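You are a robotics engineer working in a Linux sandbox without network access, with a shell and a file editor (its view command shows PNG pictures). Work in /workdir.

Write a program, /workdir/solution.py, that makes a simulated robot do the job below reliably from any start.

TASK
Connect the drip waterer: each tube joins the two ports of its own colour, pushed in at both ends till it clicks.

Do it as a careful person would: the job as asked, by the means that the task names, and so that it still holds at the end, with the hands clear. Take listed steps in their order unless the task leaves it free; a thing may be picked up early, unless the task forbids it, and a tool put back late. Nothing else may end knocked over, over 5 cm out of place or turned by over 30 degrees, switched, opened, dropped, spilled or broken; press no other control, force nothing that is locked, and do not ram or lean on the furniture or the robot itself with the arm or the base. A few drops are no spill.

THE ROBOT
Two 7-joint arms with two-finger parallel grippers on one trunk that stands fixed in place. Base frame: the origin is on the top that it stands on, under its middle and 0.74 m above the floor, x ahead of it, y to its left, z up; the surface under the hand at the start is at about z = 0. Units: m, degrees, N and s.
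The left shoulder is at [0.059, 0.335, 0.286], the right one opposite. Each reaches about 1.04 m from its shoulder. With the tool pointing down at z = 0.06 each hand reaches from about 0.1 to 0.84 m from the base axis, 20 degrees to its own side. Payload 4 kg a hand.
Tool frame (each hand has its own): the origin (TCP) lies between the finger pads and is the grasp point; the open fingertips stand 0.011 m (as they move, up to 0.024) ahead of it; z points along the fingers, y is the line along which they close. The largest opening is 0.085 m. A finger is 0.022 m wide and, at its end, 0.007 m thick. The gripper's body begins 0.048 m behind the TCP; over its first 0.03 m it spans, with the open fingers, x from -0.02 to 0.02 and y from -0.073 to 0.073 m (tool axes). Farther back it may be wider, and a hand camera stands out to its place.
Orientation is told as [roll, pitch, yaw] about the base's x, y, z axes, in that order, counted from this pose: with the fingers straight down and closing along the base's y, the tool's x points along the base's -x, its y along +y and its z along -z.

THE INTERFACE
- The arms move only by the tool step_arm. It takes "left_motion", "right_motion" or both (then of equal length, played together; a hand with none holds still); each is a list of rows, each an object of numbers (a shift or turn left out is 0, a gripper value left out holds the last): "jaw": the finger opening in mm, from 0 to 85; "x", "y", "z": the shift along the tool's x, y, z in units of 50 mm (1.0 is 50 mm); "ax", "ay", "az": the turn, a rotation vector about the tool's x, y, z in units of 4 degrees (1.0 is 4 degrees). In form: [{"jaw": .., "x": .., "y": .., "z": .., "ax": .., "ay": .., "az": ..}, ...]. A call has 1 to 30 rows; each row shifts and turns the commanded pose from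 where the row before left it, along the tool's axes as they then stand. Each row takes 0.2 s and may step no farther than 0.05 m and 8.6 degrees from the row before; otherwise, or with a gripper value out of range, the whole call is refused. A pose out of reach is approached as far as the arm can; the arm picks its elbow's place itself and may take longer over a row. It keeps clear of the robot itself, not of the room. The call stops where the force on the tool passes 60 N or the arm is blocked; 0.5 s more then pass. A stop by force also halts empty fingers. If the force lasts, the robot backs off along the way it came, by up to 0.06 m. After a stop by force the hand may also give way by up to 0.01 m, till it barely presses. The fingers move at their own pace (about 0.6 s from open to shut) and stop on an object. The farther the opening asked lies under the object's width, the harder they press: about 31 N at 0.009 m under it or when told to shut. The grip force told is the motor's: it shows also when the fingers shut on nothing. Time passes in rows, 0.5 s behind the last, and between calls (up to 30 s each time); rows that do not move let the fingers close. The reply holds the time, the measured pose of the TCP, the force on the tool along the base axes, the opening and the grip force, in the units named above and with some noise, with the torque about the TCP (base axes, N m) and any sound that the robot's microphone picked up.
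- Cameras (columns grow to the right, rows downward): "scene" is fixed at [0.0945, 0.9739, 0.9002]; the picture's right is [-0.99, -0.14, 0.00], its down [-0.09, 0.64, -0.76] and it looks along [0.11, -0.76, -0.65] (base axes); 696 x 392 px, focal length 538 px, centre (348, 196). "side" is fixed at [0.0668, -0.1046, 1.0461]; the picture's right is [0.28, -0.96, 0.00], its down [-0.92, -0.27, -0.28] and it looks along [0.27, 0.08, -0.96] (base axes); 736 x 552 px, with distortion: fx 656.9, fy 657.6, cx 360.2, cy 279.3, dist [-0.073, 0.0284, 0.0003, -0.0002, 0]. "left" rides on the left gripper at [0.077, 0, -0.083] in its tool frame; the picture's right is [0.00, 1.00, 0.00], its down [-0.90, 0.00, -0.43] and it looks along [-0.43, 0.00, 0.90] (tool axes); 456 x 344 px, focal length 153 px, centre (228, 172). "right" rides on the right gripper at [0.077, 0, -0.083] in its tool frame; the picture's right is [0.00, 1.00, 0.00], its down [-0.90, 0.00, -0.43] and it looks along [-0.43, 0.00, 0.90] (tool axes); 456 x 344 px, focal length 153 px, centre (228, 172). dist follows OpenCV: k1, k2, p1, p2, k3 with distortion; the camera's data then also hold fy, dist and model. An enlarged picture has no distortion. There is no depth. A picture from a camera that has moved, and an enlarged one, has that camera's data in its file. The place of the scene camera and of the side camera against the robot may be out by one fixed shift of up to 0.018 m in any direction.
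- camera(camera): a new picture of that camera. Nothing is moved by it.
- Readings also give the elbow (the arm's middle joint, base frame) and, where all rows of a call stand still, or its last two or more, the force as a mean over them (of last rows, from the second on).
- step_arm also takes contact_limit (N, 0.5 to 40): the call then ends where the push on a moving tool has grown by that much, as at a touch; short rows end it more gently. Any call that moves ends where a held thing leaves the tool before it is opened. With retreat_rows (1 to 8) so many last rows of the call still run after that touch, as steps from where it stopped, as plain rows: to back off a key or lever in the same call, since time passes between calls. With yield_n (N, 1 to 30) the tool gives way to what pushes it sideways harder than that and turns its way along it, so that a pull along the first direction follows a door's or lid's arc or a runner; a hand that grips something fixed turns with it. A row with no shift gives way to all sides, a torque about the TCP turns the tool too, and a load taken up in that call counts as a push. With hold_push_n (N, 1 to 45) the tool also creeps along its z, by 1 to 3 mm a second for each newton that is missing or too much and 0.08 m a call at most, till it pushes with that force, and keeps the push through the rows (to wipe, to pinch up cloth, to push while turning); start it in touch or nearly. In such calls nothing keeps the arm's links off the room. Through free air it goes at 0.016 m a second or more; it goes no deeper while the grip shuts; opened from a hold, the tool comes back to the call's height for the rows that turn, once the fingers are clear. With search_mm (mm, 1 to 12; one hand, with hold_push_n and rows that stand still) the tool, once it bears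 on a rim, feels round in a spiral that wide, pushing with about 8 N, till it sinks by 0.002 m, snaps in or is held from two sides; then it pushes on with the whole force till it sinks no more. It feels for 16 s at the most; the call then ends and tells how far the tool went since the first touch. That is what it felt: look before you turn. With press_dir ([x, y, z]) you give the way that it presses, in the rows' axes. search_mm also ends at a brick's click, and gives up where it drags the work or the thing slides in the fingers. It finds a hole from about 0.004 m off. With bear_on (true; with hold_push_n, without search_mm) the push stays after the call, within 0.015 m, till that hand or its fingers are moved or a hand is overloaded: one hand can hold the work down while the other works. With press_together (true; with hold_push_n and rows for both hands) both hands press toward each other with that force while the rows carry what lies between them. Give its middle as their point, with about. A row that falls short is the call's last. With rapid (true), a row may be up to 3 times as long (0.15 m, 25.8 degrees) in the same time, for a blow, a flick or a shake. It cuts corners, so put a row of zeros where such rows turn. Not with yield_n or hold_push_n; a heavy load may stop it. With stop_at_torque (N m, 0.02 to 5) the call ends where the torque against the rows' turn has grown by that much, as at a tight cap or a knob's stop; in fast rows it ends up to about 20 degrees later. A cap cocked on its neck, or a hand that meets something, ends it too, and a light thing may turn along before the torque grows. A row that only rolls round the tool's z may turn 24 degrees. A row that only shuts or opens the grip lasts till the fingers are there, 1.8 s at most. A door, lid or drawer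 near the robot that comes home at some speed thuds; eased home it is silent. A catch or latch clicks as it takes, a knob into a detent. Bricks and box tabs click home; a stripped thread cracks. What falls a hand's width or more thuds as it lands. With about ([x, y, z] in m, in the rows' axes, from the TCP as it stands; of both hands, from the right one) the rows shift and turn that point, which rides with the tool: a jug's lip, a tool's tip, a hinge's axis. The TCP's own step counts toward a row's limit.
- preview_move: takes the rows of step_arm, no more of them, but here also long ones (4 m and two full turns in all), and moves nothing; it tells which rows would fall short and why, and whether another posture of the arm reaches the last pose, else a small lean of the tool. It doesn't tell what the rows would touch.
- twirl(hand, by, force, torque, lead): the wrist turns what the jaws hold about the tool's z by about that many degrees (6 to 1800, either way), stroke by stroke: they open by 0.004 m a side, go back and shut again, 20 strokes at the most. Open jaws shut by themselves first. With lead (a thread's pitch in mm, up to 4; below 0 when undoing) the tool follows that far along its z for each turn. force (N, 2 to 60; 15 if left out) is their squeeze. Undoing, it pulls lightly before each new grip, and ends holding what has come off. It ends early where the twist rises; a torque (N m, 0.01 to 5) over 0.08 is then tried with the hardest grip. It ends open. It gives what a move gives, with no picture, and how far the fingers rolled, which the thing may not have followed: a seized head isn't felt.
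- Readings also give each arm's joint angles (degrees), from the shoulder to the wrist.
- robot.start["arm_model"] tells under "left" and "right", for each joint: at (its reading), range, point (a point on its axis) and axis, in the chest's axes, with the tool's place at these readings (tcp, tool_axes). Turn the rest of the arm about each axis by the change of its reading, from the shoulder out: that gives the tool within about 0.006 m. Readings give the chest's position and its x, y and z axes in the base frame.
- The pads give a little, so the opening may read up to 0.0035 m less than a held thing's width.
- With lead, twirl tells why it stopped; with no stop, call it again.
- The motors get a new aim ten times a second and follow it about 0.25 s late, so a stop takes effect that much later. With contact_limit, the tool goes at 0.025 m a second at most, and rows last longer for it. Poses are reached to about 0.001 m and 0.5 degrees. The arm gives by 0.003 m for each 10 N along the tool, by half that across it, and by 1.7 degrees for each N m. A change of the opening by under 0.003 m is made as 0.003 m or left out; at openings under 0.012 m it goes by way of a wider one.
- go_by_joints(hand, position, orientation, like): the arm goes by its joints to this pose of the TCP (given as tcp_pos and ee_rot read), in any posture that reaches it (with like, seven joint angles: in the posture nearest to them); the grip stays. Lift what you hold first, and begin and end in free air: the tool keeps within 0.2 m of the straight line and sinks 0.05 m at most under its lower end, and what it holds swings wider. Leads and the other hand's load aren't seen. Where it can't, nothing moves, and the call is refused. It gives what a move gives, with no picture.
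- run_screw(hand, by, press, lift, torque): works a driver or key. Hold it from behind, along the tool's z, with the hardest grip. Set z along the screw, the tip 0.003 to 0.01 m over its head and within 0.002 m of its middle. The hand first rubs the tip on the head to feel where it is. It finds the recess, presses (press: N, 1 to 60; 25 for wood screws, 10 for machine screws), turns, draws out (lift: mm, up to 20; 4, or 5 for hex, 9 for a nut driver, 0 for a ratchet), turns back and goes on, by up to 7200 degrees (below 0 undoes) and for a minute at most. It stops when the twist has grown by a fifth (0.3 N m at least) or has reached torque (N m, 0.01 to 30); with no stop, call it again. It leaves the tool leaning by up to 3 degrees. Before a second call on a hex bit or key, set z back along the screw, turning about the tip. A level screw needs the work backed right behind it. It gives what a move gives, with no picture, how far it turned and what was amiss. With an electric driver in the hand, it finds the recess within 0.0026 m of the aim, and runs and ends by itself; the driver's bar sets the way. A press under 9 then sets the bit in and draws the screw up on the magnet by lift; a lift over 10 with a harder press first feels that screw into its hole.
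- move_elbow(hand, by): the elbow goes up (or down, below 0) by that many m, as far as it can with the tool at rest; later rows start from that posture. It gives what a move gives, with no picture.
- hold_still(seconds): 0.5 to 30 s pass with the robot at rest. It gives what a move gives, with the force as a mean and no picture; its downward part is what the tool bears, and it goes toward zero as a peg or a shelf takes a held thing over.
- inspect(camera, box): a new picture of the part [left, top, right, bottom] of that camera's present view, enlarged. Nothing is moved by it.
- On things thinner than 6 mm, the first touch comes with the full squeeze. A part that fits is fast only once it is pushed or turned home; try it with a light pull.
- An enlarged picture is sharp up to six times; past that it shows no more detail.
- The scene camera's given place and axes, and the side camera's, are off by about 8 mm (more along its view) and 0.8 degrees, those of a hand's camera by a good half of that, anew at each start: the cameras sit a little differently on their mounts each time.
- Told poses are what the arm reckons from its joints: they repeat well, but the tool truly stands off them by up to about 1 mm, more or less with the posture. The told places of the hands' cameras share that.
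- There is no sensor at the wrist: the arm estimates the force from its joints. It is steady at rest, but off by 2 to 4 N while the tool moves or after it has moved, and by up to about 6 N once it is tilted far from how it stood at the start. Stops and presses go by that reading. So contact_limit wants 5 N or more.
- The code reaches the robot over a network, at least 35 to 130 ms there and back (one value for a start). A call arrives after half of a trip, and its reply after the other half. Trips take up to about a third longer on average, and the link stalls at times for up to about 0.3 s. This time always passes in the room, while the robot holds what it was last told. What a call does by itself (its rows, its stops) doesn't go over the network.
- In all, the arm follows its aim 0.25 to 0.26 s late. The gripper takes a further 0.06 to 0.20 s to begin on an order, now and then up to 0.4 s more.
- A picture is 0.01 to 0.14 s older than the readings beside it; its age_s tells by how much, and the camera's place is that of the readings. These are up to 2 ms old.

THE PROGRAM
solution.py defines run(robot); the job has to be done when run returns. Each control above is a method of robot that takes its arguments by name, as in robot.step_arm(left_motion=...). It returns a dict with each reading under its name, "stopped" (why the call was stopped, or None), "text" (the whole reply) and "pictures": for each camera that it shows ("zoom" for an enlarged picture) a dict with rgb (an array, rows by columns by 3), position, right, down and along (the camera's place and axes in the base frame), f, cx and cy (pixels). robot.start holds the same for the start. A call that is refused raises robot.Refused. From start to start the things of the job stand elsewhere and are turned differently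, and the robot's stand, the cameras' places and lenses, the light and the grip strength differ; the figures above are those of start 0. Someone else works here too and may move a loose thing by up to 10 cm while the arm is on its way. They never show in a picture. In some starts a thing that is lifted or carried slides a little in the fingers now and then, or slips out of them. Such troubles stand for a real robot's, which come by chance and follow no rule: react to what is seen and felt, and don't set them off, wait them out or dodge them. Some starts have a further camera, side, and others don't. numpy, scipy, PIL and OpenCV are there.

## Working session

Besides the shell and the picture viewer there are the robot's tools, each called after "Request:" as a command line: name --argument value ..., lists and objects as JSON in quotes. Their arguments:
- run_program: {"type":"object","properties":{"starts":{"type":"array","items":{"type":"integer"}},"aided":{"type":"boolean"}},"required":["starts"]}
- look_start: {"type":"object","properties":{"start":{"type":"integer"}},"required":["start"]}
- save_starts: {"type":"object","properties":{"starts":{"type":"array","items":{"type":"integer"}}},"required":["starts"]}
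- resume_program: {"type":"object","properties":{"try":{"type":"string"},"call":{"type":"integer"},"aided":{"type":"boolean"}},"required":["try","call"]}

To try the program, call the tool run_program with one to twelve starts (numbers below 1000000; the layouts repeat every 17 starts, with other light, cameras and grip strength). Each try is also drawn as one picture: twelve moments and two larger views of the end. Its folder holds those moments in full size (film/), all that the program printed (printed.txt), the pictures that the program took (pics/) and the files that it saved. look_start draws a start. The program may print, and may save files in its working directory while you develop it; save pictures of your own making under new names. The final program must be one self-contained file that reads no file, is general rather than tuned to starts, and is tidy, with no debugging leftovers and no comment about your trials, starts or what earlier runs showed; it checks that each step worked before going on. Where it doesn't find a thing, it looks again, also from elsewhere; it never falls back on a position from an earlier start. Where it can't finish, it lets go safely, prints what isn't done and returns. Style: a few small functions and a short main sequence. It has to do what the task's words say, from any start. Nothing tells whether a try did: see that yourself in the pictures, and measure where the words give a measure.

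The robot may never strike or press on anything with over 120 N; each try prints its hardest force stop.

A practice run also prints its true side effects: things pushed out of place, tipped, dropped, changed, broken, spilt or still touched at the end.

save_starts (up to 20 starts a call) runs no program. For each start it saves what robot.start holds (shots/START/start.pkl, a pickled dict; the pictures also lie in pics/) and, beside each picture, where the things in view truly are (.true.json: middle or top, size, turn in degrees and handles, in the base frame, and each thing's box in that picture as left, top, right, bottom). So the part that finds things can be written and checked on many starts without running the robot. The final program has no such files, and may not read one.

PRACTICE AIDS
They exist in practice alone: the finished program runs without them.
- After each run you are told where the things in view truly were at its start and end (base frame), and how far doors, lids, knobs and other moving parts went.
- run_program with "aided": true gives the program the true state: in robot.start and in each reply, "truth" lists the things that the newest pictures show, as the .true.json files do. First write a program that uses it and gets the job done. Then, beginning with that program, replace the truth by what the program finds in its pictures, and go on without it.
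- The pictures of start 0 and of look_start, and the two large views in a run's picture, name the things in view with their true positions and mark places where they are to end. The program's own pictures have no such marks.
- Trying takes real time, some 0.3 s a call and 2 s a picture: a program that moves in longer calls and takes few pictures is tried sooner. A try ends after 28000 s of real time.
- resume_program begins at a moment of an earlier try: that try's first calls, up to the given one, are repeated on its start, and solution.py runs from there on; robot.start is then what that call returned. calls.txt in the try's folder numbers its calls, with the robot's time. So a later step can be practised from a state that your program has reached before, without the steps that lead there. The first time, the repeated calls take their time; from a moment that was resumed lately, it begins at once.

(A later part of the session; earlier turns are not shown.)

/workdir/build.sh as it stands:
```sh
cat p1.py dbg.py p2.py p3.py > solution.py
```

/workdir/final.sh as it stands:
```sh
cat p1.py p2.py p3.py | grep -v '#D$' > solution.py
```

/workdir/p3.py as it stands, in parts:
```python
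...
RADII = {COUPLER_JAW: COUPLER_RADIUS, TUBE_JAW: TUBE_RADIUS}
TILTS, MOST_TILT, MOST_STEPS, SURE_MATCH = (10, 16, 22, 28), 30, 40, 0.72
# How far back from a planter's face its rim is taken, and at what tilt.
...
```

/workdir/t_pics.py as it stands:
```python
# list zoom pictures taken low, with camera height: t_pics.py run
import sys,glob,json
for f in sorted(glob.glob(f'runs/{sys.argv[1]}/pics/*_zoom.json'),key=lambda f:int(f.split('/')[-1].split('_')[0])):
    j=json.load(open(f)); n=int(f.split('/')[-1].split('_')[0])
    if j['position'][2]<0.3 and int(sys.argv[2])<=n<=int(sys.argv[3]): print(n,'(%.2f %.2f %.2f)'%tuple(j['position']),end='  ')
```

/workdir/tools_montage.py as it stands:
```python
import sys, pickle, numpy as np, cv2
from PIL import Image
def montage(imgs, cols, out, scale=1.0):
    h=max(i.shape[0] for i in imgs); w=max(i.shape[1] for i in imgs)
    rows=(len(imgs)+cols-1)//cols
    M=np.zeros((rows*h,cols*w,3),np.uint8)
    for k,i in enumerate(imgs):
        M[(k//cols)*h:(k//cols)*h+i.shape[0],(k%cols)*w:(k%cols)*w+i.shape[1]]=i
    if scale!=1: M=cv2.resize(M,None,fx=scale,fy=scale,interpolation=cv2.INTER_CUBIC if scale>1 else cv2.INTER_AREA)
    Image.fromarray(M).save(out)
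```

View /workdir/tmp/a.png

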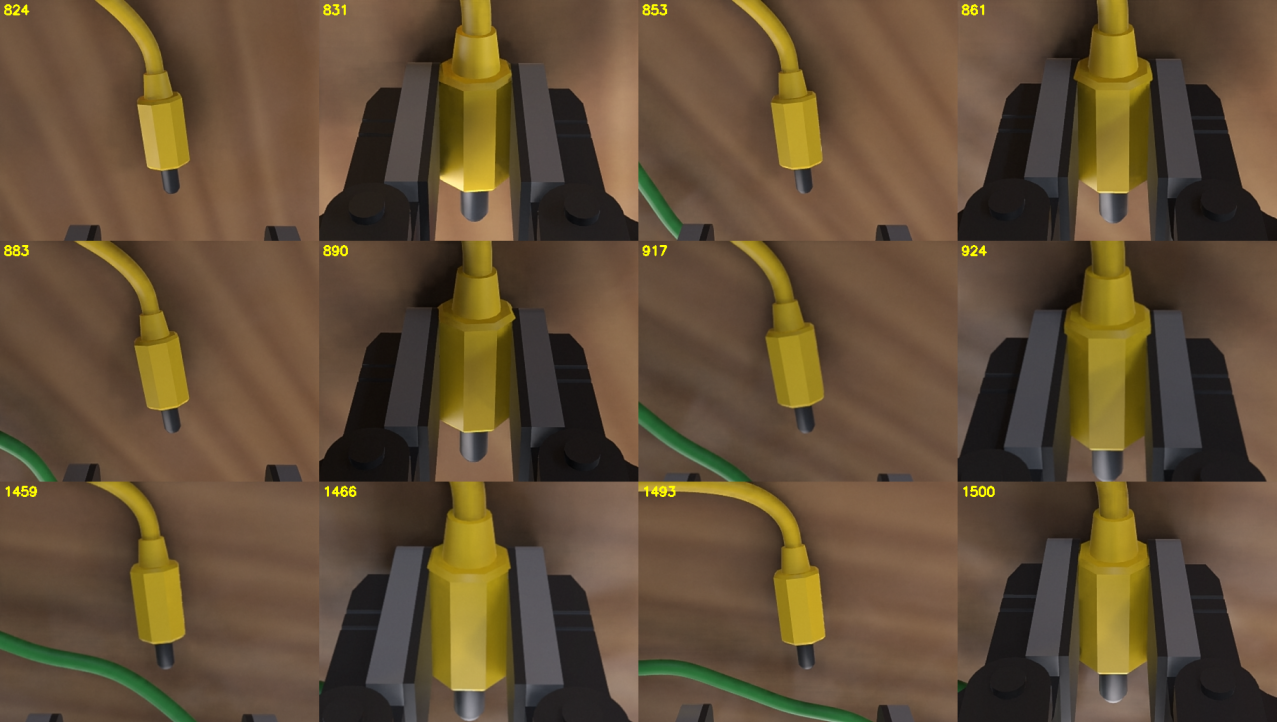

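```bash
cd /workdir; for r in 040_start142 041_start153 041_start169 041_start161; do echo == $r; cat runs/$r/printed.txt; python t_pics.py $r 0 2000; echo; done
```

```text
== 040_start142
Setback: the red coupler did not click home
Every tube has clicked home at both ends.
21 (0.28 -0.06 0.24)  24 (0.32 0.04 0.21)  28 (0.35 -0.06 0.24)  32 (0.32 -0.16 0.21)  35 (0.31 -0.06 0.13)  55 (0.42 -0.08 0.15)  64 (0.42 -0.09 0.09)  72 (0.34 -0.14 0.11)  73 (0.34 -0.14 0.11)  111 (0.26 -0.06 0.24)  114 (0.30 0.05 0.21)  118 (0.33 -0.06 0.24)  121 (0.30 -0.16 0.21)  125 (0.29 -0.06 0.13)  135 (0.35 -0.28 0.14)  143 (0.34 -0.27 0.08)  149 (0.33 -0.22 0.10)  150 (0.33 -0.22 0.10)  179 (0.40 0.02 0.16)  187 (0.41 0.03 0.10)  194 (0.34 0.01 0.12)  195 (0.34 0.01 0.12)  228 (0.34 0.13 0.13)  235 (0.33 0.13 0.07)  242 (0.30 0.14 0.09)  243 (0.30 0.14 0.09)  271 (0.32 0.25 0.15)  278 (0.32 0.25 0.09)  285 (0.35 0.27 0.11)  286 (0.35 0.27 0.11)  318 (0.27 -0.02 0.14)  326 (0.27 -0.02 0.08)  333 (0.33 -0.02 0.10)  334 (0.33 -0.02 0.10)  363 (0.33 -0.27 0.15)  370 (0.33 -0.27 0.09)  377 (0.34 -0.29 0.11)  378 (0.34 -0.29 0.11)  409 (0.33 -0.15 0.15)  416 (0.33 -0.15 0.08)  423 (0.34 -0.09 0.11)  424 (0.34 -0.09 0.11)  450 (0.21 0.17 0.13)  457 (0.21 0.17 0.07)  465 (0.33 0.31 0.09)  466 (0.33 0.31 0.09)  477 (0.33 0.31 0.09)  478 (0.33 0.31 0.09)  511 (0.31 0.22 0.15)  518 (0.31 0.22 0.09)  523 (0.35 0.33 0.11)  524 (0.35 0.33 0.11)  556 (0.24 0.01 0.13)  564 (0.25 0.01 0.07)  571 (0.32 -0.06 0.09)  572 (0.32 -0.06 0.09)  
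== 041_start153
Setback: the red coupler did not click home
Every tube has clicked home at both ends.
21 (0.26 -0.05 0.24)  24 (0.29 0.05 0.21)  28 (0.32 -0.05 0.24)  32 (0.29 -0.16 0.21)  35 (0.28 -0.05 0.13)  56 (0.39 -0.17 0.15)  65 (0.39 -0.17 0.09)  74 (0.34 -0.13 0.11)  75 (0.34 -0.13 0.11)  113 (0.26 -0.06 0.24)  116 (0.30 0.05 0.21)  120 (0.33 -0.06 0.24)  123 (0.30 -0.16 0.21)  127 (0.29 -0.06 0.13)  136 (0.37 -0.29 0.15)  144 (0.37 -0.28 0.09)  151 (0.34 -0.26 0.11)  152 (0.34 -0.26 0.11)  181 (0.37 0.20 0.15)  189 (0.36 0.20 0.09)  196 (0.34 0.02 0.11)  197 (0.34 0.02 0.11)  230 (0.33 0.11 0.13)  237 (0.33 0.11 0.06)  245 (0.35 0.16 0.09)  246 (0.35 0.16 0.09)  274 (0.28 0.13 0.14)  281 (0.28 0.13 0.08)  288 (0.34 0.23 0.10)  289 (0.34 0.23 0.10)  320 (0.28 -0.05 0.14)  327 (0.28 -0.05 0.08)  335 (0.33 -0.02 0.10)  336 (0.33 -0.02 0.10)  364 (0.36 -0.30 0.15)  372 (0.36 -0.30 0.09)  378 (0.36 -0.33 0.11)  379 (0.36 -0.33 0.11)  413 (0.33 -0.18 0.15)  420 (0.33 -0.18 0.09)  427 (0.34 -0.09 0.11)  428 (0.34 -0.09 0.11)  455 (0.21 0.18 0.13)  462 (0.21 0.17 0.07)  469 (0.31 0.29 0.09)  470 (0.31 0.29 0.09)  482 (0.31 0.29 0.09)  483 (0.31 0.29 0.09)  515 (0.33 0.21 0.15)  523 (0.33 0.20 0.09)  529 (0.33 0.29 0.11)  530 (0.33 0.29 0.11)  562 (0.22 -0.01 0.13)  569 (0.22 -0.00 0.06)  577 (0.32 -0.06 0.09)  578 (0.32 -0.06 0.09)  
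== 041_start169
Setback: the blue coupler did not click home
Every tube has clicked home at both ends.
19 (0.26 -0.05 0.24)  23 (0.30 0.05 0.21)  27 (0.33 -0.05 0.24)  30 (0.30 -0.16 0.21)  34 (0.29 -0.05 0.13)  98 (0.27 -0.05 0.24)  101 (0.30 0.05 0.21)  105 (0.33 -0.05 0.24)  108 (0.30 -0.16 0.21)  112 (0.29 -0.05 0.13)  157 (0.44 -0.20 0.15)  165 (0.44 -0.19 0.09)  173 (0.45 -0.26 0.11)  174 (0.45 -0.26 0.11)  207 (0.40 -0.11 0.16)  221 (0.38 -0.17 0.09)  226 (0.38 -0.18 0.09)  233 (0.34 -0.13 0.11)  234 (0.34 -0.13 0.11)  262 (0.26 0.13 0.13)  269 (0.26 0.13 0.06)  276 (0.28 0.14 0.09)  277 (0.28 0.14 0.09)  310 (0.27 0.09 0.14)  317 (0.27 0.10 0.08)  325 (0.33 0.01 0.10)  326 (0.33 0.01 0.10)  353 (0.29 -0.15 0.13)  361 (0.29 -0.14 0.07)  368 (0.32 -0.02 0.09)  369 (0.32 -0.02 0.09)  400 (0.36 0.18 0.13)  407 (0.36 0.17 0.06)  417 (0.42 0.28 0.09)  418 (0.42 0.28 0.09)  429 (0.42 0.28 0.09)  430 (0.42 0.28 0.09)  464 (0.37 0.26 0.16)  471 (0.36 0.26 0.10)  477 (0.44 0.28 0.12)  478 (0.44 0.28 0.12)  507 (0.36 -0.17 0.15)  515 (0.36 -0.17 0.08)  522 (0.34 -0.09 0.11)  523 (0.34 -0.09 0.11)  553 (0.36 -0.28 0.14)  560 (0.36 -0.28 0.08)  567 (0.47 -0.32 0.10)  568 (0.47 -0.32 0.10)  596 (0.21 -0.09 0.13)  604 (0.21 -0.08 0.07)  611 (0.32 -0.06 0.09)  612 (0.32 -0.06 0.09)  642 (0.27 0.23 0.13)  649 (0.27 0.23 0.07)  656 (0.41 0.35 0.09)  657 (0.41 0.35 0.09)  
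== 041_start161
Setback: the white coupler did not click home
Every tube has clicked home at both ends.
21 (0.25 -0.05 0.24)  25 (0.29 0.05 0.21)  28 (0.32 -0.05 0.24)  32 (0.29 -0.16 0.21)  36 (0.28 -0.05 0.13)  56 (0.39 0.12 0.13)  65 (0.39 0.11 0.06)  74 (0.33 0.14 0.09)  75 (0.33 0.14 0.09)  89 (0.33 0.14 0.09)  90 (0.33 0.14 0.09)  126 (0.32 0.09 0.13)  134 (0.30 0.09 0.06)  140 (0.33 0.14 0.09)  141 (0.33 0.14 0.09)  177 (0.26 -0.05 0.24)  180 (0.30 0.05 0.21)  184 (0.33 -0.05 0.24)  187 (0.30 -0.16 0.21)  190 (0.29 -0.05 0.13)  199 (0.35 0.03 0.13)  206 (0.34 0.03 0.06)  212 (0.32 0.03 0.09)  213 (0.32 0.03 0.09)  241 (0.35 -0.23 0.14)  248 (0.35 -0.23 0.07)  255 (0.36 -0.22 0.10)  256 (0.36 -0.22 0.10)  287 (0.36 -0.12 0.15)  295 (0.35 -0.12 0.09)  301 (0.34 -0.13 0.11)  302 (0.34 -0.13 0.11)  334 (0.27 -0.20 0.13)  342 (0.27 -0.19 0.07)  350 (0.32 -0.01 0.09)  351 (0.32 -0.01 0.09)  380 (0.30 0.29 0.18)  415 (0.27 0.13 0.14)  422 (0.27 0.13 0.07)  428 (0.38 0.23 0.10)  429 (0.38 0.23 0.10)  460 (0.41 -0.21 0.14)  467 (0.40 -0.21 0.07)  473 (0.36 -0.29 0.10)  474 (0.36 -0.29 0.10)  507 (0.35 -0.14 0.15)  514 (0.35 -0.14 0.09)  520 (0.34 -0.10 0.11)  521 (0.34 -0.10 0.11)  552 (0.31 -0.04 0.15)  560 (0.30 -0.03 0.09)  566 (0.33 -0.04 0.11)  567 (0.33 -0.04 0.11)  598 (0.27 0.31 0.16)  612 (0.32 0.21 0.09)  618 (0.32 0.19 0.06)  623 (0.32 0.19 0.07)  629 (0.35 0.26 0.08)  632 (0.35 0.26 0.10)  633 (0.35 0.26 0.10)  643 (0.36 0.27 0.10)  644 (0.36 0.27 0.10)  
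```

```bash
cd /workdir; cat t_hold2.py; cat dbg.py; cat lg.sh sm.sh; grep -h "   grip 0.01" runs/03[0-9]_*/printed.txt | awk '{print $2}' | cut -c1-6 | sort | uniq -c
```

```text
import sys,re,glob,time
exec(open('solution.py').read())
from t_hold import cases
V=eval(sys.argv[1])
def facet_edges():
    def rim(x,r,first,last): 
        a=np.radians(np.arange(first,last+1,45)); return np.c_[np.full(len(a),x),r*np.sin(a),r*np.cos(a)]
    R=0.0075*1.082
    sh,fr=rim(-0.011,R,-67.5,67.5),rim(0.011,R,-67.5,67.5)
    rims=[sh,fr,rim(-0.011,R,112.5,157.5),rim(-0.011,R,-157.5,-112.5)]
    if V.get('inner'): rims+=[rim(-0.012,0.0065*1.082,-67.5,67.5)]
    if V.get('boot'): rims+=[rim(-0.020,V.get('rb',0.0039),-45,45),rim(-0.020,V.get('rb',0.0039),80,125),rim(-0.020,V.get('rb',0.0039),-125,-80)]
    if V.get('base'): rims+=[rim(-0.012,0.0049,-45,45)]
    pairs=[p for r in rims for p in zip(r,r[1:])]+[(sh[k],fr[k]) for k in V.get('long',(1,2))]*V.get('lw',1)
    global W
    W=[1.0]*len(pairs)
    for x in V.get('neg',()):
        r=rim(x,R,-67.5,67.5); pairs+=list(zip(r,r[1:])); W+=[-V.get('nw',0.5)]*3
    W=np.array(W)/np.sum(np.array(W)>0)
    return np.array(pairs)
def outline_score(view,image,centres,turns,E,gap):
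    ends=view.project(centres[:,None,None]+np.einsum('nij,ekj->neki',turns,E))
    along=ends[:,:,1]-ends[:,:,0]
    across=along[...,::-1]*[1,-1]/np.linalg.norm(along,axis=-1,keepdims=True)*gap
    px=ends[:,:,:1]+along[:,:,None]*np.linspace(0.15,0.85,6)[:,None]
    def at(p):
        p=(p-0.5).astype(np.float32); sh=p.shape
        return cv2.remap(image,p.reshape(sh[0],-1,2),None,cv2.INTER_LINEAR).reshape(*sh[:-1],3)
    step=(at(px+across[:,:,None])-at(px-across[:,:,None]))
    if V.get('d2'): step=step-(at(px+V['d2']*across[:,:,None])-at(px-V['d2']*across[:,:,None]))/V['d2']
    m=V.get('m',0)
    if m==0: return np.tanh(np.linalg.norm(step,axis=-1)/V.get('k',0.2)).mean(2)
    if m==1: return np.tanh(np.maximum(np.linalg.norm(step.mean(2),axis=-1)-V.get('sd',0.5)*np.linalg.norm(step.std(2),axis=-1),0)/V['k'])
    if m==2: return np.tanh(np.linalg.norm(step,axis=-1).min(2)/V['k'])
    if m==3: a=np.linalg.norm(step.mean(2),axis=-1); return a/(a+np.linalg.norm(step.std(2),axis=-1)+V['k'])
def sight(view,centre,axes,E):
    ray=(centre-view.origin)/np.linalg.norm(centre-view.origin)
    moves=np.array([np.cross(ray,axes[:,1]),ray,axes[:,1]])/1000
    def pose(x): return centre+x[:,:3]@moves, axes@Rotation.from_euler('xy',x[:,3:],degrees=True).as_matrix()
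    def score(x,image,gap): return outline_score(view,image,*pose(x),E,gap)@W
    rgb=np.log(view.rgb.astype(np.float32)+V.get('o',20))
    coarse=cv2.GaussianBlur(rgb,(0,0),1.5); fine=cv2.GaussianBlur(rgb,(0,0),1.0)
    th=np.degrees(np.arccos(ray@axes[:,0]))
    X=lattice(np.arange(-8,8.1,0.4),[-4,-2,0,2,4],[0],np.arange(-16,17,8),np.arange(-24,th-12,2))
    s=score(X,coarse,2.5)
    best=None
    pk=np.unique(X[:,4]); top=[np.where(X[:,4]==p)[0][s[X[:,4]==p].argmax()] for p in pk]; top=sorted(top,key=lambda i:-s[i])
    for x in X[top[:V.get('n',5)]]:
        for im,g in ((fine,1.5),):
            r=minimize(lambda x:-score(x[None],im,g)[0],x,method='Nelder-Mead',options={'initial_simplex':np.vstack([x,x+np.diag([.3,1.5,.3,4,2])]),'xatol':0.1,'fatol':1e-4}); x=r.x
        if best is None or r.fun<best.fun: best=r
    c,t=pose(best.x[None]); return c[0],t[0],-best.fun,best.x
tiles=[]; E=facet_edges(); Z=[];P=[];D=[];S=[]
for run in sys.argv[2:]:
    txt=open(run+'/printed.txt').read()
    hands=[re.search(r' (left|right) \[',l[l.index(' to ')+8:]).group(1) for l in txt.split('\n') if l.startswith('connect')]; k=-1
    for f,p,axes,place,mounts in cases(run):
        if place[2]<0.04: k+=1; n=0
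        else: n+=1
        if n>1: continue
        v=View(p,mounts[0 if hands[k]=='left' else 1])
        y=axes[:,1]; x=np.cross(y,UP); x/=np.linalg.norm(x); C=np.column_stack([x,y,np.cross(x,y)])
        c0=place+axes[:,2]*0.022+0.002*x
        c,t,s,xx=sight(v,c0,C,E); h=axes.T@(c-place)*1000; S.append(s)
        rel=Rotation.from_matrix(axes.T@t@Rotation.from_euler('x',-xx[3],degrees=True).as_matrix()).as_matrix()[:,0]; ang=np.degrees(np.arctan2(rel[2],-rel[0]))
        if n==0: Z.append(c[2]*1000); P.append(xx[4]); h0=h; a0=ang
        else: D.append(np.r_[(h-h0)[[0,2]],ang-a0])
np.set_printoptions(precision=1)
print(V); print(' z',np.array(Z)); print(' p',np.array(P)); print(' dz',np.array(D)[:,1]); print(' dp',np.array(D)[:,2]); print(' s',round(min(S),2),round(np.mean(S),2))
np.set_printoptions(precision=4, suppress=True, linewidth=220)  #D
def log(*a):  #D
    print(" ".join(str(x) for x in a).replace("array", "").replace("np.float64", "").replace("np.float32", ""))  #D
# compact log of a run: lg.sh <dir> [all]
if [ -z "$2" ]; then grep -v '^ *$' runs/$1/printed.txt | grep -v '^   \(close\|grip\|hold\|socket\|pulled\|mount\)' | grep -v 'pushed.*snap' | cut -c1-230; else grep -v '^ *$' runs/$1/printed.txt | cut -c1-200; fi
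# short summary of the runs with this number
for d in runs/$1_*; do r=${d#runs/}; echo "== $r rim $(grep -c RIM $d/printed.txt)"; sh lg.sh $r | grep -v '^   \(in\|full\|rest\|no plan\|canister\|left pl\|right pl\|route\|slid\|nudge opt\|caged\|trouble\)\|^connect\|force on the tool changed\|fly \|^Every' | cut -c1-${2:-110}; grep SOMEONE $d/printed.txt; done
      1 0.0125
      1 0.0144
     74 0.0147
    188 0.0148
     13 0.0149
     29 0.0151
     48 0.0152
     13 0.0153
      2 0.0155
     10 0.0156
      5 0.0157
      5 0.0159
     11 0.016
```

```bash
cd /workdir; python - <<'E'
import glob
from tools_montage import *
L=[]
for d,ns in (('040_start142',(457,465,466,477,478)),('041_start153',(462,469,470,482,483)),('041_start169',(407,417,418,429,430)),('041_start161',(65,74,75,89,90)),('041_start161',(618,623,632,633,643))):
    for n in ns:
        f=sorted(glob.glob(f'runs/{d}/pics/{n:03d}_*.png'))[0]
        i=np.array(Image.open(f).convert('RGB')); cv2.putText(i,f'{d[-3:]}:{n}',(5,24),0,0.8,(255,255,0),2); L.append(i)
montage(L,5,'tmp/a.png',0.56)
E
```

```text
(no output)
```

View /workdir/tmp/a.png

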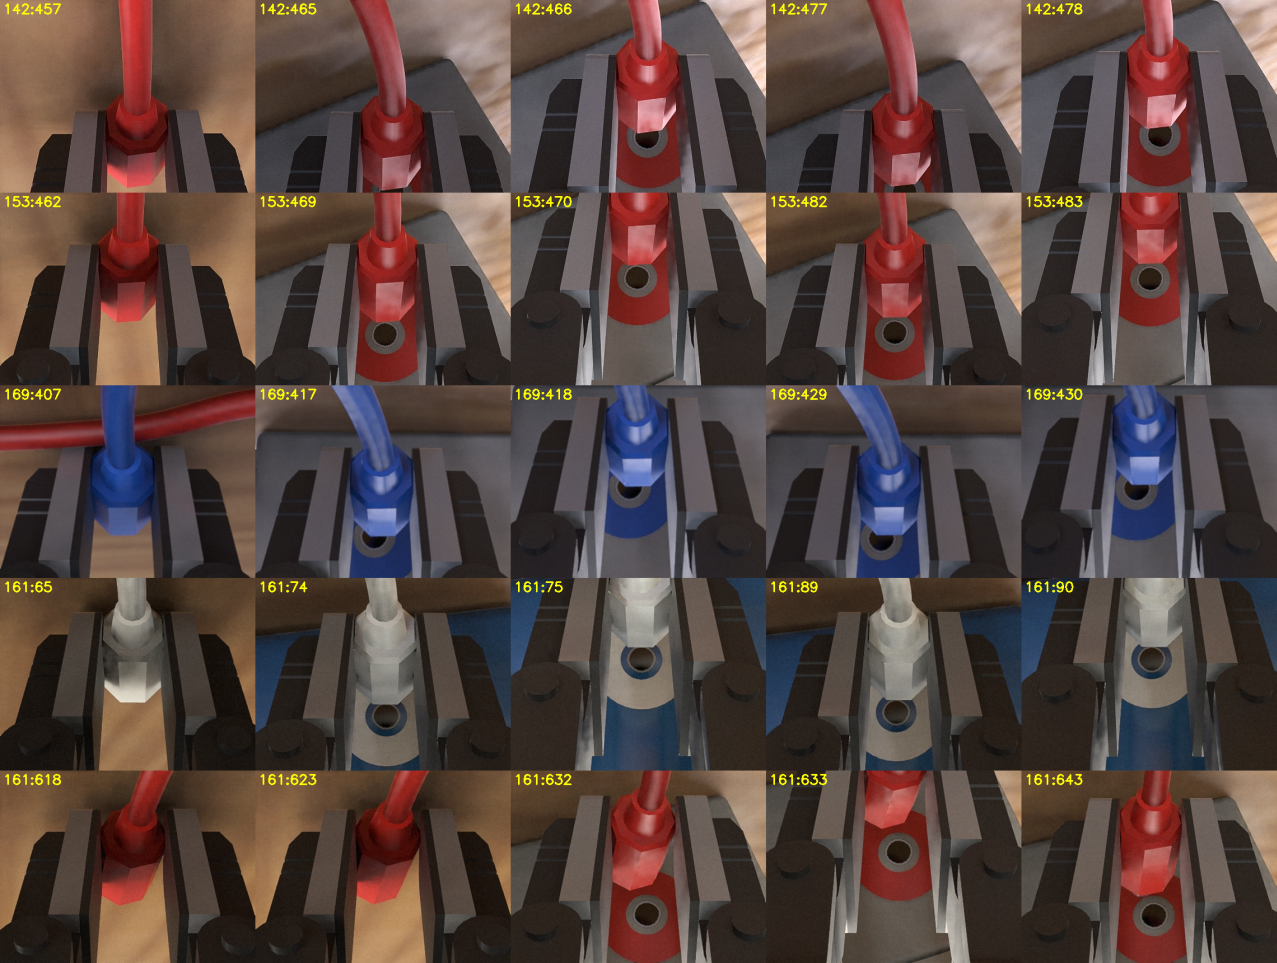

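```bash
cd /workdir; mkdir -p tmp/keep040 && cp p1.py p2.py p3.py tmp/keep040/; sh build.sh; sed -i 's/(10, 16, 22, 28), 30, 40, 0.72/(10, 16, 22, 28), 30, 16, 0.72/' solution.py; grep -n "MOST_STEPS, SURE" solution.py
```

```text
709:TILTS, MOST_TILT, MOST_STEPS, SURE_MATCH = (10, 16, 22, 28), 30, 16, 0.72
```

Request:
run_program --starts '[165,161,142,153,169]'

```text
start 165: the program ran to its end; ended at 1125 s after 764 calls; force stops 0; side effects: none; picture: runs/042_start165/film.png
truly, at the start (base frame, m): red tube middle [0.249, 0.138, 0.004]; red coupler middle [0.246, 0.416, 0.007], turned 4.0 degrees; red coupler middle [0.261, -0.138, 0.007], turned 30.0 degrees; blue tube middle [0.252, -0.029, 0.003]; blue coupler middle [0.287, 0.213, 0.007], turned 1.0 degrees; blue coupler middle [0.215, -0.27, 0.007], turned -2.0 degrees; green tube middle [0.376, -0.071, 0.004]; green coupler middle [0.338, 0.109, 0.007], turned 8.0 degrees; green coupler middle [0.417, -0.251, 0.007], turned 10.0 degrees; yellow tube middle [0.341, -0.188, 0.004]; yellow coupler middle [0.276, -0.05, 0.007], turned 31.0 degrees; yellow coupler middle [0.375, -0.338, 0.007], turned 3.0 degrees; white tube middle [0.373, 0.227, 0.004]; white coupler middle [0.349, 0.37, 0.007], turned 8.0 degrees; white coupler middle [0.396, 0.085, 0.007], turned 8.0 degrees; silver dragon planter middle [0.573, -0.288, 0.077], turned -92.0 degrees
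truly, at the end (base frame, m): red tube middle [0.313, 0.142, 0.009]; red coupler middle [0.245, 0.409, 0.007], turned -7.0 degrees; red coupler middle [0.469, -0.055, 0.036], turned 40.0 degrees; blue tube middle [0.373, 0.129, 0.016]; blue coupler middle [0.494, 0.28, 0.036], turned 94.0 degrees; blue coupler middle [0.469, -0.015, 0.036], turned 67.0 degrees; green tube middle [0.405, -0.217, 0.022]; green coupler middle [0.47, -0.095, 0.036], turned -96.0 degrees; green coupler middle [0.496, -0.326, 0.036], turned -92.0 degrees; yellow tube middle [0.405, -0.207, 0.029]; yellow coupler middle [0.469, -0.135, 0.036], turned 31.0 degrees; yellow coupler middle [0.497, -0.246, 0.036], turned -85.0 degrees; white tube middle [0.392, 0.093, 0.026]; white coupler middle [0.455, 0.158, 0.036], turned -104.0 degrees; white coupler middle [0.469, 0.025, 0.036], turned 90.0 degrees
                                                                                                                                                                                                                                                                                                                                                                                                                                                                                                                                                                                                                                                                                                                                                                                                                                                                                                                                                                                                                                                                                                                                                                                                                                                                                                                                                                                                                                                                                                                                                                  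                                                                                                                                                                                                                                                                                                                                                                                                                                                                                                                                                                                                                                                                                                                                                                                                                                                                                                                                                                    
Not done: the red tube is not plugged into the left planter.

start 161: the program ran to its end; ended at 915 s after 580 calls; force stops 0; side effects: none; picture: runs/042_start161/film.png
truly, at the start (base frame, m): red tube middle [0.278, 0.136, 0.003]; red coupler middle [0.225, 0.41, 0.007], turned 12.0 degrees; red coupler middle [0.296, -0.142, 0.007], turned -8.0 degrees; blue tube middle [0.262, -0.067, 0.003]; blue coupler middle [0.262, 0.182, 0.007], turned -2.0 degrees; blue coupler middle [0.262, -0.317, 0.007], turned -2.0 degrees; green tube middle [0.381, -0.145, 0.004]; green coupler middle [0.318, 0.028, 0.007], turned 21.0 degrees; green coupler middle [0.445, -0.317, 0.007], turned 22.0 degrees; yellow tube middle [0.365, -0.189, 0.006]; yellow coupler middle [0.408, -0.041, 0.008], turned 68.0 degrees; yellow coupler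 middle [0.348, -0.342, 0.007], turned -7.0 degrees; white tube middle [0.395, 0.09, 0.004]; white coupler middle [0.36, 0.23, 0.007], turned 9.0 degrees; white coupler middle [0.43, -0.051, 0.007], turned 7.0 degrees; water canister middle [0.601, 0.134, 0.083], turned -94.0 degrees
truly, at the end (base frame, m): red tube middle [0.368, 0.128, 0.016]; red coupler middle [0.482, 0.342, 0.036], turned -64.0 degrees; red coupler middle [0.469, -0.055, 0.036], turned -84.0 degrees; blue tube middle [0.38, 0.124, 0.015]; blue coupler middle [0.514, 0.269, 0.036], turned 114.0 degrees; blue coupler middle [0.469, -0.015, 0.036], turned 83.0 degrees; green tube middle [0.404, -0.214, 0.021]; green coupler middle [0.47, -0.095, 0.036], turned -104.0 degrees; green coupler middle [0.497, -0.322, 0.036], turned -92.0 degrees; yellow tube middle [0.408, -0.201, 0.025]; yellow coupler middle [0.47, -0.135, 0.036], turned -140.0 degrees; yellow coupler middle [0.502, -0.242, 0.036], turned -91.0 degrees; white tube middle [0.399, 0.08, 0.026]; white coupler middle [0.475, 0.142, 0.036], turned -96.0 degrees; white coupler middle [0.469, 0.025, 0.036], turned 77.0 degrees
                                                                                                                                                                                                                                                                                                                                                                                                                                                                                                                                                                                                                                                                                                                                                                                                                                                                                                                                                                                                                                                                                                                                                                                                                                                                  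                                                                                                                                                                                                                                                                                                                                                                                                                                                                                                                                                                                                                                                                                                                                                                                                                                                                                                                                                                                                                                                                                                                                                                                                                                                                                       
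Every tube has clicked home at both ends.

start 142: the program ran to its end; ended at 727 s after 502 calls; force stops 0; side effects: none; picture: runs/042_start142/film.png
truly, at the start (base frame, m): red tube middle [0.193, 0.015, 0.003]; red coupler middle [0.201, 0.294, 0.007], turned -4.0 degrees; red coupler middle [0.185, -0.264, 0.007], turned -4.0 degrees; blue tube middle [0.293, 0.112, 0.003]; blue coupler middle [0.328, 0.359, 0.007], turned -10.0 degrees; blue coupler middle [0.257, -0.135, 0.007], turned -10.0 degrees; green tube middle [0.332, -0.193, 0.004]; green coupler middle [0.338, -0.008, 0.007], turned -3.0 degrees; green coupler middle [0.326, -0.377, 0.007], turned -3.0 degrees; yellow tube middle [0.437, -0.133, 0.004]; yellow coupler middle [0.422, 0.021, 0.007], turned 4.0 degrees; yellow coupler middle [0.452, -0.286, 0.007], turned 4.0 degrees; white tube middle [0.405, 0.074, 0.004]; white coupler middle [0.41, 0.218, 0.007], turned -3.0 degrees; white coupler middle [0.399, -0.07, 0.007], turned -4.0 degrees; water canister middle [0.573, 0.144, 0.083], turned -94.0 degrees
truly, at the end (base frame, m): red tube middle [0.372, 0.145, 0.018]; red coupler middle [0.482, 0.35, 0.036], turned -84.0 degrees; red coupler middle [0.469, -0.055, 0.036], turned -13.0 degrees; blue tube middle [0.367, 0.122, 0.014]; blue coupler middle [0.487, 0.27, 0.036], turned 97.0 degrees; blue coupler middle [0.469, -0.015, 0.036], turned 79.0 degrees; green tube middle [0.389, -0.214, 0.023]; green coupler middle [0.469, -0.095, 0.035], turned -166.0 degrees; green coupler middle [0.467, -0.324, 0.036], turned -87.0 degrees; yellow tube middle [0.39, -0.197, 0.019]; yellow coupler middle [0.469, -0.135, 0.036], turned -101.0 degrees;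 yellow coupler middle [0.467, -0.245, 0.036], turned -86.0 degrees; white tube middle [0.387, 0.08, 0.028]; white coupler middle [0.448, 0.152, 0.036], turned 86.0 degrees; white coupler middle [0.469, 0.025, 0.036], turned 88.0 degrees
                                                                                                                                                                                                                                                                                                                                                                                                                                                                                                                                                                                                                                                                                                                                                                                                                                                                                                                                                                                                                                                                                                                                                                                                                                                                                                                                                                                                                                                                                                                                                                                                                                                                                                                                                                                                                                                                                                                                                                                                                                                                                                                                                                                                                                                  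                                                                                                                                                                                                                                                                                                       
Every tube has clicked home at both ends.

start 153: the program ran to its end; ended at 752 s after 510 calls; force stops 0; side effects: none; picture: runs/042_start153/film.png
truly, at the start (base frame, m): red tube middle [0.183, 0.018, 0.003]; red coupler middle [0.209, 0.297, 0.007], turned -7.0 degrees; red coupler middle [0.157, -0.26, 0.007], turned -7.0 degrees; blue tube middle [0.265, -0.01, 0.003]; blue coupler middle [0.286, 0.239, 0.007], turned -7.0 degrees; blue coupler middle [0.244, -0.258, 0.007], turned -7.0 degrees; green tube middle [0.349, -0.223, 0.004]; green coupler middle [0.324, -0.04, 0.007], turned 6.0 degrees; green coupler middle [0.375, -0.406, 0.007], turned 6.0 degrees; yellow tube middle [0.407, -0.216, 0.004]; yellow coupler middle [0.365, -0.067, 0.007], turned 15.0 degrees; yellow coupler middle [0.449, -0.365, 0.007], turned 15.0 degrees; white tube middle [0.346, 0.234, 0.004]; white coupler middle [0.293, 0.368, 0.007], turned 20.0 degrees; white coupler middle [0.398, 0.099, 0.007], turned 20.0 degrees; water canister middle [0.621, 0.134, 0.083], turned -98.0 degrees
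truly, at the end (base frame, m): red tube middle [0.355, 0.133, 0.018]; red coupler middle [0.454, 0.343, 0.036], turned -75.0 degrees; red coupler middle [0.469, -0.055, 0.036], turned 99.0 degrees; blue tube middle [0.357, 0.119, 0.014]; blue coupler middle [0.471, 0.265, 0.036], turned -81.0 degrees; blue coupler middle [0.469, -0.015, 0.036], turned -113.0 degrees; green tube middle [0.406, -0.224, 0.027]; green coupler middle [0.47, -0.095, 0.036], turned 133.0 degrees; green coupler middle [0.492, -0.331, 0.036], turned -78.0 degrees; yellow tube middle [0.396, -0.208, 0.022]; yellow coupler middle [0.469, -0.135, 0.036], turned -180.0 degrees; yellow coupler middle [0.475, -0.253, 0.036], turned -76.0 degrees; white tube middle [0.411, 0.091, 0.026]; white coupler middle [0.496, 0.151, 0.036], turned -101.0 degrees; white coupler middle [0.469, 0.025, 0.036], turned 2.0 degrees
                                                                                                                                                                                                                                                                                                                                                                                                                                                                                                                                                                                                                                                                                                                                                                                                                                                                                                                                                                                                                                                                                                                                                                                                                                                                                                                                                                                                                                                                                                                                                            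                                                                                                                                                                                                                                                                                                                                                                                                                                                                                                                                                                                                                                                                                                                                                                                                                                                                                                                                                                                             
Every tube has clicked home at both ends.

start 169: the program ran to its end; ended at 1082 s after 684 calls; force stops 0; side effects: none; picture: runs/042_start169/film.png
truly, at the start (base frame, m): red tube middle [0.241, 0.073, 0.003]; red coupler middle [0.268, 0.351, 0.007], turned -8.0 degrees; red coupler middle [0.194, -0.202, 0.007], turned -8.0 degrees; blue tube middle [0.239, -0.018, 0.006]; blue coupler middle [0.213, 0.23, 0.007], turned 110.0 degrees; blue coupler middle [0.272, -0.264, 0.007], turned 4.0 degrees; green tube middle [0.369, -0.248, 0.004]; green coupler middle [0.333, -0.067, 0.007], turned 10.0 degrees; green coupler middle [0.405, -0.429, 0.007], turned 10.0 degrees; yellow tube middle [0.439, -0.145, 0.004]; yellow coupler middle [0.451, 0.009, 0.007], turned -6.0 degrees; yellow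 coupler middle [0.426, -0.299, 0.007], turned -6.0 degrees; white tube middle [0.241, 0.11, 0.006]; white coupler middle [0.309, 0.237, 0.007], turned 131.0 degrees; white coupler middle [0.177, -0.018, 0.007], turned -23.0 degrees; water canister middle [0.555, 0.14, 0.083], turned -94.0 degrees
truly, at the end (base frame, m): red tube middle [0.422, 0.161, 0.014]; red coupler middle [0.553, 0.37, 0.036], turned -85.0 degrees; red coupler middle [0.469, -0.055, 0.036], turned 30.0 degrees; blue tube middle [0.413, 0.134, 0.029]; blue coupler middle [0.561, 0.291, 0.036], turned 96.0 degrees; blue coupler middle [0.469, -0.015, 0.036], turned 3.0 degrees; green tube middle [0.466, -0.214, 0.029]; green coupler middle [0.47, -0.095, 0.036], turned 114.0 degrees; green coupler middle [0.603, -0.273, 0.036], turned -68.0 degrees; yellow tube middle [0.456, -0.205, 0.021]; yellow coupler middle [0.469, -0.135, 0.036], turned 154.0 degrees; yellow coupler middle [0.568, -0.201, 0.036], turned -61.0 degrees; white tube middle [0.379, 0.08, 0.027]; white coupler middle [0.43, 0.15, 0.036], turned -96.0 degrees; white coupler middle [0.469, 0.025, 0.036], turned 91.0 degrees
                                                                                                                                                                                                                                                                                                                                                                                                                                                                                                                                                                                                                                                                                                                                                                                                                                                                                                                                                                                                                                                                                                                                                                                                                                                          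                                                                                                                                                                                                                                                                                                                                                                                                                                                                                                                                                                                                                                                                                                                                                                                                                                                                                                                                                                                                                                                                                                                                                                                                                                                                                               
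Every tube has clicked home at both ends.
```

```bash
cd /workdir; sh final.sh; sh lg.sh 042_start165 all | cut -c1-150
```

```text
   mount [ 0.0002  0.0002 -0.0049  0.0049  0.0044 -0.0052  0.48   -0.054  -0.0337] 25 0.0002676171998577092
   canister at [  0.4658   0.1562 -13.382 ] was None 
   left planter at [0.5026 0.3208 3.1104] was None 
   right planter at [ 0.5082 -0.286  -1.7396] was None 
connect white [0.3496 0.3689] to canister left [101.  28.   0.]
   close [-1.6294 -0.202 ] -1.0 0.97
   grip 0.0147 [ 0.1 -0.2  0.2] [0.3 0.  0.1]
   hold [-0.5 -0.   0.7  0.5  0.8] 0.8
   hold [ 0.3  0.2 -0.8 -0.2 -0.5] 0.76
   socket [0.  0.5 0. ] 0.9 1.0
   in [-6.2 -0.3 -0.4] [-2.1  1.   1. ] 
   full [0.3 0.2 0.2] [-8.5  1.5 -2.7]
   pushed [ 0.   0.2 -0.1] [-0.9  0.2 -0.2] snap
   pulled 0.1 5.4
connect white [0.3968 0.0535] to pump right [-56.  28.   8.]
   mount [ 0.002  -0.0019  0.0055  0.0015 -0.0052 -0.0005  0.48   -0.0544 -0.0977] 25 0.000304527555345444
   close [-0.7747 -0.8126] -0.2 0.93
   grip 0.0156 [ 0.   0.1 -0.3] [ 0.8 -0.2 -0.5]
   hold [-0.4 -1.8  0.6 12.   0. ] 0.69
   hold [ 0.3 -0.4 -0.4 12.1  0.5] 0.72
   socket [ 0.   -0.25 -0.25] 0.91 1.0
   in [-7.  -0.9 -0.7] [-4.  -2.1  3. ] 
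   full [-0.  -0.1  0.9] [-13.1  -2.5   0.5]
   pushed [-0.2 -0.   0.8] [-6.1 -1.2  0.4] snap
   pulled 0.2 0.6
connect yellow [ 0.3759 -0.3369] to right planter right [-85.  22.   0.]
   close [-0.4948  0.5724] -0.5 0.97
   grip 0.0147 [-0.2  0.4 -0.8] [ 0.4 -1.6  1. ]
   hold [-0.5 -0.3  0.   0.3 -0.6] 0.82
   hold [ 0.6  0.6 -0.1  0.8  0.1] 0.89
   socket [-0.   -0.75 -0.25] 0.93 1.0
   in [-7.5  0.2 -0.1] [-3.4 -0.3 -2.6] 
   full [1.  0.3 0.2] [-10.1   0.9  -5.1]
   pushed [ 0.9  0.3 -0.2] [-5.   0.5 -1. ] snap
   pulled 0.1 3.8
   no plan for yellow [ 0.2812 -0.059 ] 121 pump left crowded None
   no plan for yellow [ 0.2812 -0.059 ] 121 pump right crowded None
   rest at [ 0.32 -0.1 ] 121
shift yellow [ 0.2812 -0.059 ] 121 left [ 0.2812 -0.059 ] [121.  10.   0.] 22 0.0051
   close [-1.1549  0.1249] -0.7 0.97
   grip 0.0147 [ 0.  -0.1  0.1] [ 0.2 -0.1  2.3]
connect yellow [ 0.32 -0.1 ] to pump left [121.  16.   0.] regrip
   caged 14.9 -2.4 -17 0.8
Setback: the coupler has got away from between the fingers
connect yellow [ 0.3075 -0.0788] to pump left [96. 16.  0.]
   close [0.1205 0.0051] -2.2 0.97
   grip 0.0147 [-0.6 -0.6 -0.3] [ 1.  -0.4  0.9]
   hold [-0.1 -0.2  0.6  0.1  0.3] 0.87
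   hold [-0.6  0.1 -0.7  0.1 -0.2] 0.83
   socket [-0.    0.25  0.  ] 0.98 1.0
   in [-7.8 -0.1 -0.5] [-3.8  1.4  2.2] 
   full [ 0.4 -0.  -0.4] [-9.   2.5  1.9]
   pushed [ 0.3 -0.  -0.6] [-3.7  2.   3.2] snap
   pulled 0.2 3.6
connect blue [0.2875 0.2121] to left planter left [91. 22.  0.]
   close [-0.6658 -0.9213] -0.3 0.94
   grip 0.0147 [0.1 0.  0.4] [ 0.8 -0.9  1.1]
   hold [-0.2  0.4  0.6 -0.4  0.3] 0.81
   hold [ 0.2 -0.3 -0.4 -0.1 -0.2] 0.84
   socket [ 0.    0.75 -1.  ] 0.87 1.0
   in [-6.8 -0.2 -0.3] [-3.7 -2.2  0. ] 
   full [ 1.7  0.1 -0.3] [-7.6 -2.7 -4.1]
   pushed [ 1.5  0.1 -0.5] [-3.4 -2.9 -1.7] snap
   pulled 0.1 3.1
   no plan for blue [ 0.2471 -0.1169] -105 pump right crowded None
   no plan for blue [ 0.2471 -0.1169] -105 pump left crowded None
   rest at [ 0.32 -0.1 ] -105
shift blue [ 0.2471 -0.1169] -105 right [ 0.2471 -0.1169] [-105.   10.    0.] 22 0.0051
   close [-0.5108  0.5497] -1.0 0.98
     > stopped in row 6 (right hand): the force on the tool changed by as much as was a None [ 0.2489 -0.1084  0.0368] [ 0.  -0.2 -0.8] 541.6
   down [0.6321 1.6075 5.1545] [-0.6 -0.3 -1.9]
Setback: the fingers met something on their way down
   no plan for blue [ 0.2476 -0.1168] -106 pump right crowded None
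   no plan for blue [ 0.2476 -0.1168] -106 pump left crowded None
   rest at [ 0.32 -0.1 ] -106
shift blue [ 0.2476 -0.1168] -106 right [ 0.2476 -0.1168] [-106.   10.    0.] 22 0.0051
   close [-0.9868  0.5136] -0.8 0.98
     > stopped in row 6 (right hand): the force on the tool changed by as much as was a None [ 0.249  -0.1096  0.0365] [-0.1  0.   1.8] 587.6
   down [0.6286 0.5475 4.8545] [0.2 0.  1.5]
Setback: the fingers met something on their way down
   no plan for blue [ 0.2477 -0.1166] -106 pump right crowded None
   no plan for blue [ 0.2477 -0.1166] -106 pump left crowded None
   rest at [ 0.32 -0.1 ] -106
shift blue [ 0.2477 -0.1166] -106 left [0.2805 0.004 ] [74.  0.  0.] 13 0
   grip 0.0048 [ 0.5 -0.2 -0.1] [ 0.6 -0.8  1.4]
     > stopped in row 5 (left hand): the force on the tool changed by as much as was as None [0.3535 0.0207 0.0296] [-0.5  0.5  2.2] 652.0
   weak survey ['left planter', 'pump', 'right planter'] [('blue', ([ 0.2937, -0.0737]), -137, (0.52)), ('green', ([0.3426, 0.1021]), 109, (0.73)), ('
   traced [('blue', ([ 0.2914, -0.0828]), -122)]
   no plan for blue [ 0.2914 -0.0828] -122 pump right crowded None
   no plan for blue [ 0.2914 -0.0828] -122 pump left crowded None
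   rest at [ 0.32 -0.06] -92
shift blue [ 0.2914 -0.0828] -122 right [ 0.2914 -0.0828] [-122.    0.    0.] 22 0.0051
   close [-7.175   3.1927] -19.4 0.76
     > stopped in row 6 (right hand): the force on the tool changed by as much as was a None [ 0.2863 -0.0785  0.033 ] [ 1.3 -0.9  2.6] 713.4
   grip 0.0045 [ 0.4 -0.1  3.1] [ 1.3 -1.4 -1.6]
Setback: the fingers shut to 4.5 mm
   no plan for blue [ 0.308  -0.1168] -102 pump left  None
connect blue [ 0.308  -0.1168] to pump right [-102.   16.    0.]
   close [-0.8354  0.4201] 0.2 0.96
   grip 0.0147 [0.1 0.4 0.1] [ 1.7  0.8 -0.3]
   hold [-0.2 -0.1 -0.1  0.9  0.1] 0.83
   hold [ 0.6  1.   0.2  0.2 -0.2] 0.82
   socket [ 0.   -0.25  0.  ] 0.93 1.0
   in [-7.4  0.1  0.2] [-4.6 -0.8 -0.7] 
   full [0.4 0.  0.4] [-14.7  -1.6  -1.6]
   pushed [0.3 0.  0.1] [-6.6 -0.2 -0.6] snap
   pulled 0.1 1.0
   no plan for green [ 0.4192 -0.2533] -74 right planter right crowded None
   no plan for green [0.3434 0.1021] 108 pump left crowded [0.3734 0.0121 0.003 ]
   no plan for green [ 0.4192 -0.2533] -74 right planter left crowded None
   no plan for green [0.3434 0.1021] 108 pump right crowded [0.3734 0.0121 0.003 ]
   rest at [ 0.4  -0.28] -104
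shift green [ 0.4192 -0.2533] -74 left [ 0.4097 -0.2196] [106.   0.   0.] 13 0
   grip 0.0045 [0.4 0.4 0.3] [ 0.2 -0.5  1.3]
   no plan for green [0.3514 0.0792] 104 pump left crowded [0.368  0.0164 0.003 ]
   no plan for green [ 0.3991 -0.2826] -98 right planter right crowded None
   no plan for green [0.3514 0.0792] 104 pump right crowded [0.368  0.0164 0.003 ]
   no plan for green [ 0.3991 -0.2826] -98 right planter left crowded None
   rest at [ 0.34 -0.04] 104
shift green [0.3514 0.0792] 104 left [ 0.3761 -0.0125] [104.   0.   0.] 13 0
   grip 0.0045 [0.1 0.3 0.1] [ 1.2 -0.1  2.2]
connect green [ 0.3421 -0.0389] to pump left [103.  16.   0.]
   close [-0.4459  0.244 ] -2.2 0.93
   grip 0.0147 [ 0.5  0.2 -0.2] [ 0.2 -1.5  1.5]
   hold [ 0.1 -0.1  0.6  1.2  0.4] 0.83
   hold [-0.1  0.  -0.6  0.7 -0.4] 0.81
   socket [ 0.    0.5  -0.25] 0.89 1.0
   in [-7.1 -0.4 -0.4] [-3.2 -1.6  0.2] 
   full [ 1.2 -0.2  0.1] [-8.6 -1.8 -1.5]
   pushed [ 1.1 -0.2  0. ] [-3.7 -2.4 -1.4] snap
   pulled 0.1 2.6
connect green [ 0.4017 -0.388 ] to right planter right [-69.  22.   0.]
   close [-0.8237  0.0795] -0.1 0.94
   grip 0.0147 [ 0.4 -0.1 -0.1] [ 1.4  1.  -0.3]
   hold [-0.2 -0.6  0.2  0.9  0.1] 0.74
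   hold [ 0.3  0.9 -0.5  1.4 -0.2] 0.85
   socket [-0.   -0.75  0.  ] 0.87 1.0
   in [-7.5  0.2  0. ] [-3.2  1.8  0.6] 
   full [0.1 0.2 0.6] [-11.6   1.7  -2.8]
   pushed [0.  0.2 0.3] [-3.7  0.7 -2.5] snap
   pulled 0.2 4.7
connect red [ 0.2388 -0.1342] to pump right [-130.   22.    0.]
   close [-0.2005  0.1668] 0.1 0.97
   grip 0.0147 [0.6 0.5 0.3] [ 1.1 -1.5 -2.5]
   hold [-0.1 -0.2 -0.6  0.2  0.3] 0.82
   hold [0.3 0.3 1.1 0.3 0. ] 0.77
   socket [-0.    0.   -0.25] 0.96 1.0
   in [-7.7  0.1  0.4] [-5.9  1.3 -0.8] 
   full [ 0.2 -0.2  0.6] [-11.7  -0.1  -1.6]
   pushed [-0.  -0.3  0.2] [-4.1  0.7  1. ] snap
   pulled 0.1 2.0
Not done: the red tube is not plugged into the left planter.
```

```bash
cd /workdir; for s in 161 142 153 169; do echo == $s; sh lg.sh 042_start$s all | grep -B22 -A3 "did not click\|again" | cut -c1-130; done
```

```text
== 161
== 142
== 153
== 169
   socket [0.   0.25 0.  ] 0.9 1.0
   in [-7.  -0.4  0.4] [-5.9  0.1  1.9] 
   full [-0.5  0.   1.2] [-13.9  -2.2  -1.3]
   pushed [-0.7  0.1  0.8] [-6.5 -1.6  0.4] snap
   pulled 0.1 0.4
connect red [0.2685 0.3438] to left planter left [87. 28.  8.]
   close [-0.8866  0.2716] 0.0 0.96
   grip 0.015 [-0.  -0.4 -0.1] [-0.9 -1.9  0.2]
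   hold [-0.3  1.1 -0.3 -6.2 -0.2] 0.74
   hold [-0.3 -0.8  0.2 -3.1 -0.5] 0.79
   socket [-0.   -1.   -0.75] 0.88 1.0
   in [-6.8  0.6 -0.3] [-3.9  0.6  0.1] 
   full [-2.3  0.3  0.8] [-14.4  -0.7  -0.9]
   pushed [-2.6  0.1  0.5] [-2.5  0.7 -0.7] None
   pulled 1.5 2.0
   hold [-0.5  0.6  0.1 -1.9  4.5] 0.7
   hold [-0.2 -0.6 -0.   0.1 -0.1] 0.76
   socket [ 0.   -0.75 -1.  ] 0.87 1.0
   in [-6.2  0.1  0.1] [-4.   1.   1.9] 
   full [-1.8 -0.1  0.7] [-13.2  -1.1   0.7]
   pushed [-2.2 -0.2  0.2] [-3.8  0.9  1.2] None
   pulled 2.3 1.2
   trouble: the red coupler did not click home
   rest at [0.4  0.26] 36
     > stopped in row 4 (left hand): the force on the tool changed by as much as was as None [0.3913 0.2539 0.031 ] [-0.4  1.1  1.
Setback: the red coupler did not click home
connect red [0.403  0.2634] to left planter left [33. 16.  0.]
   close [-1.3024 -1.2926] -0.3 0.92
   grip 0.0147 [-0.2 -0.2  0.8] [0.2 0.  1.4]
```

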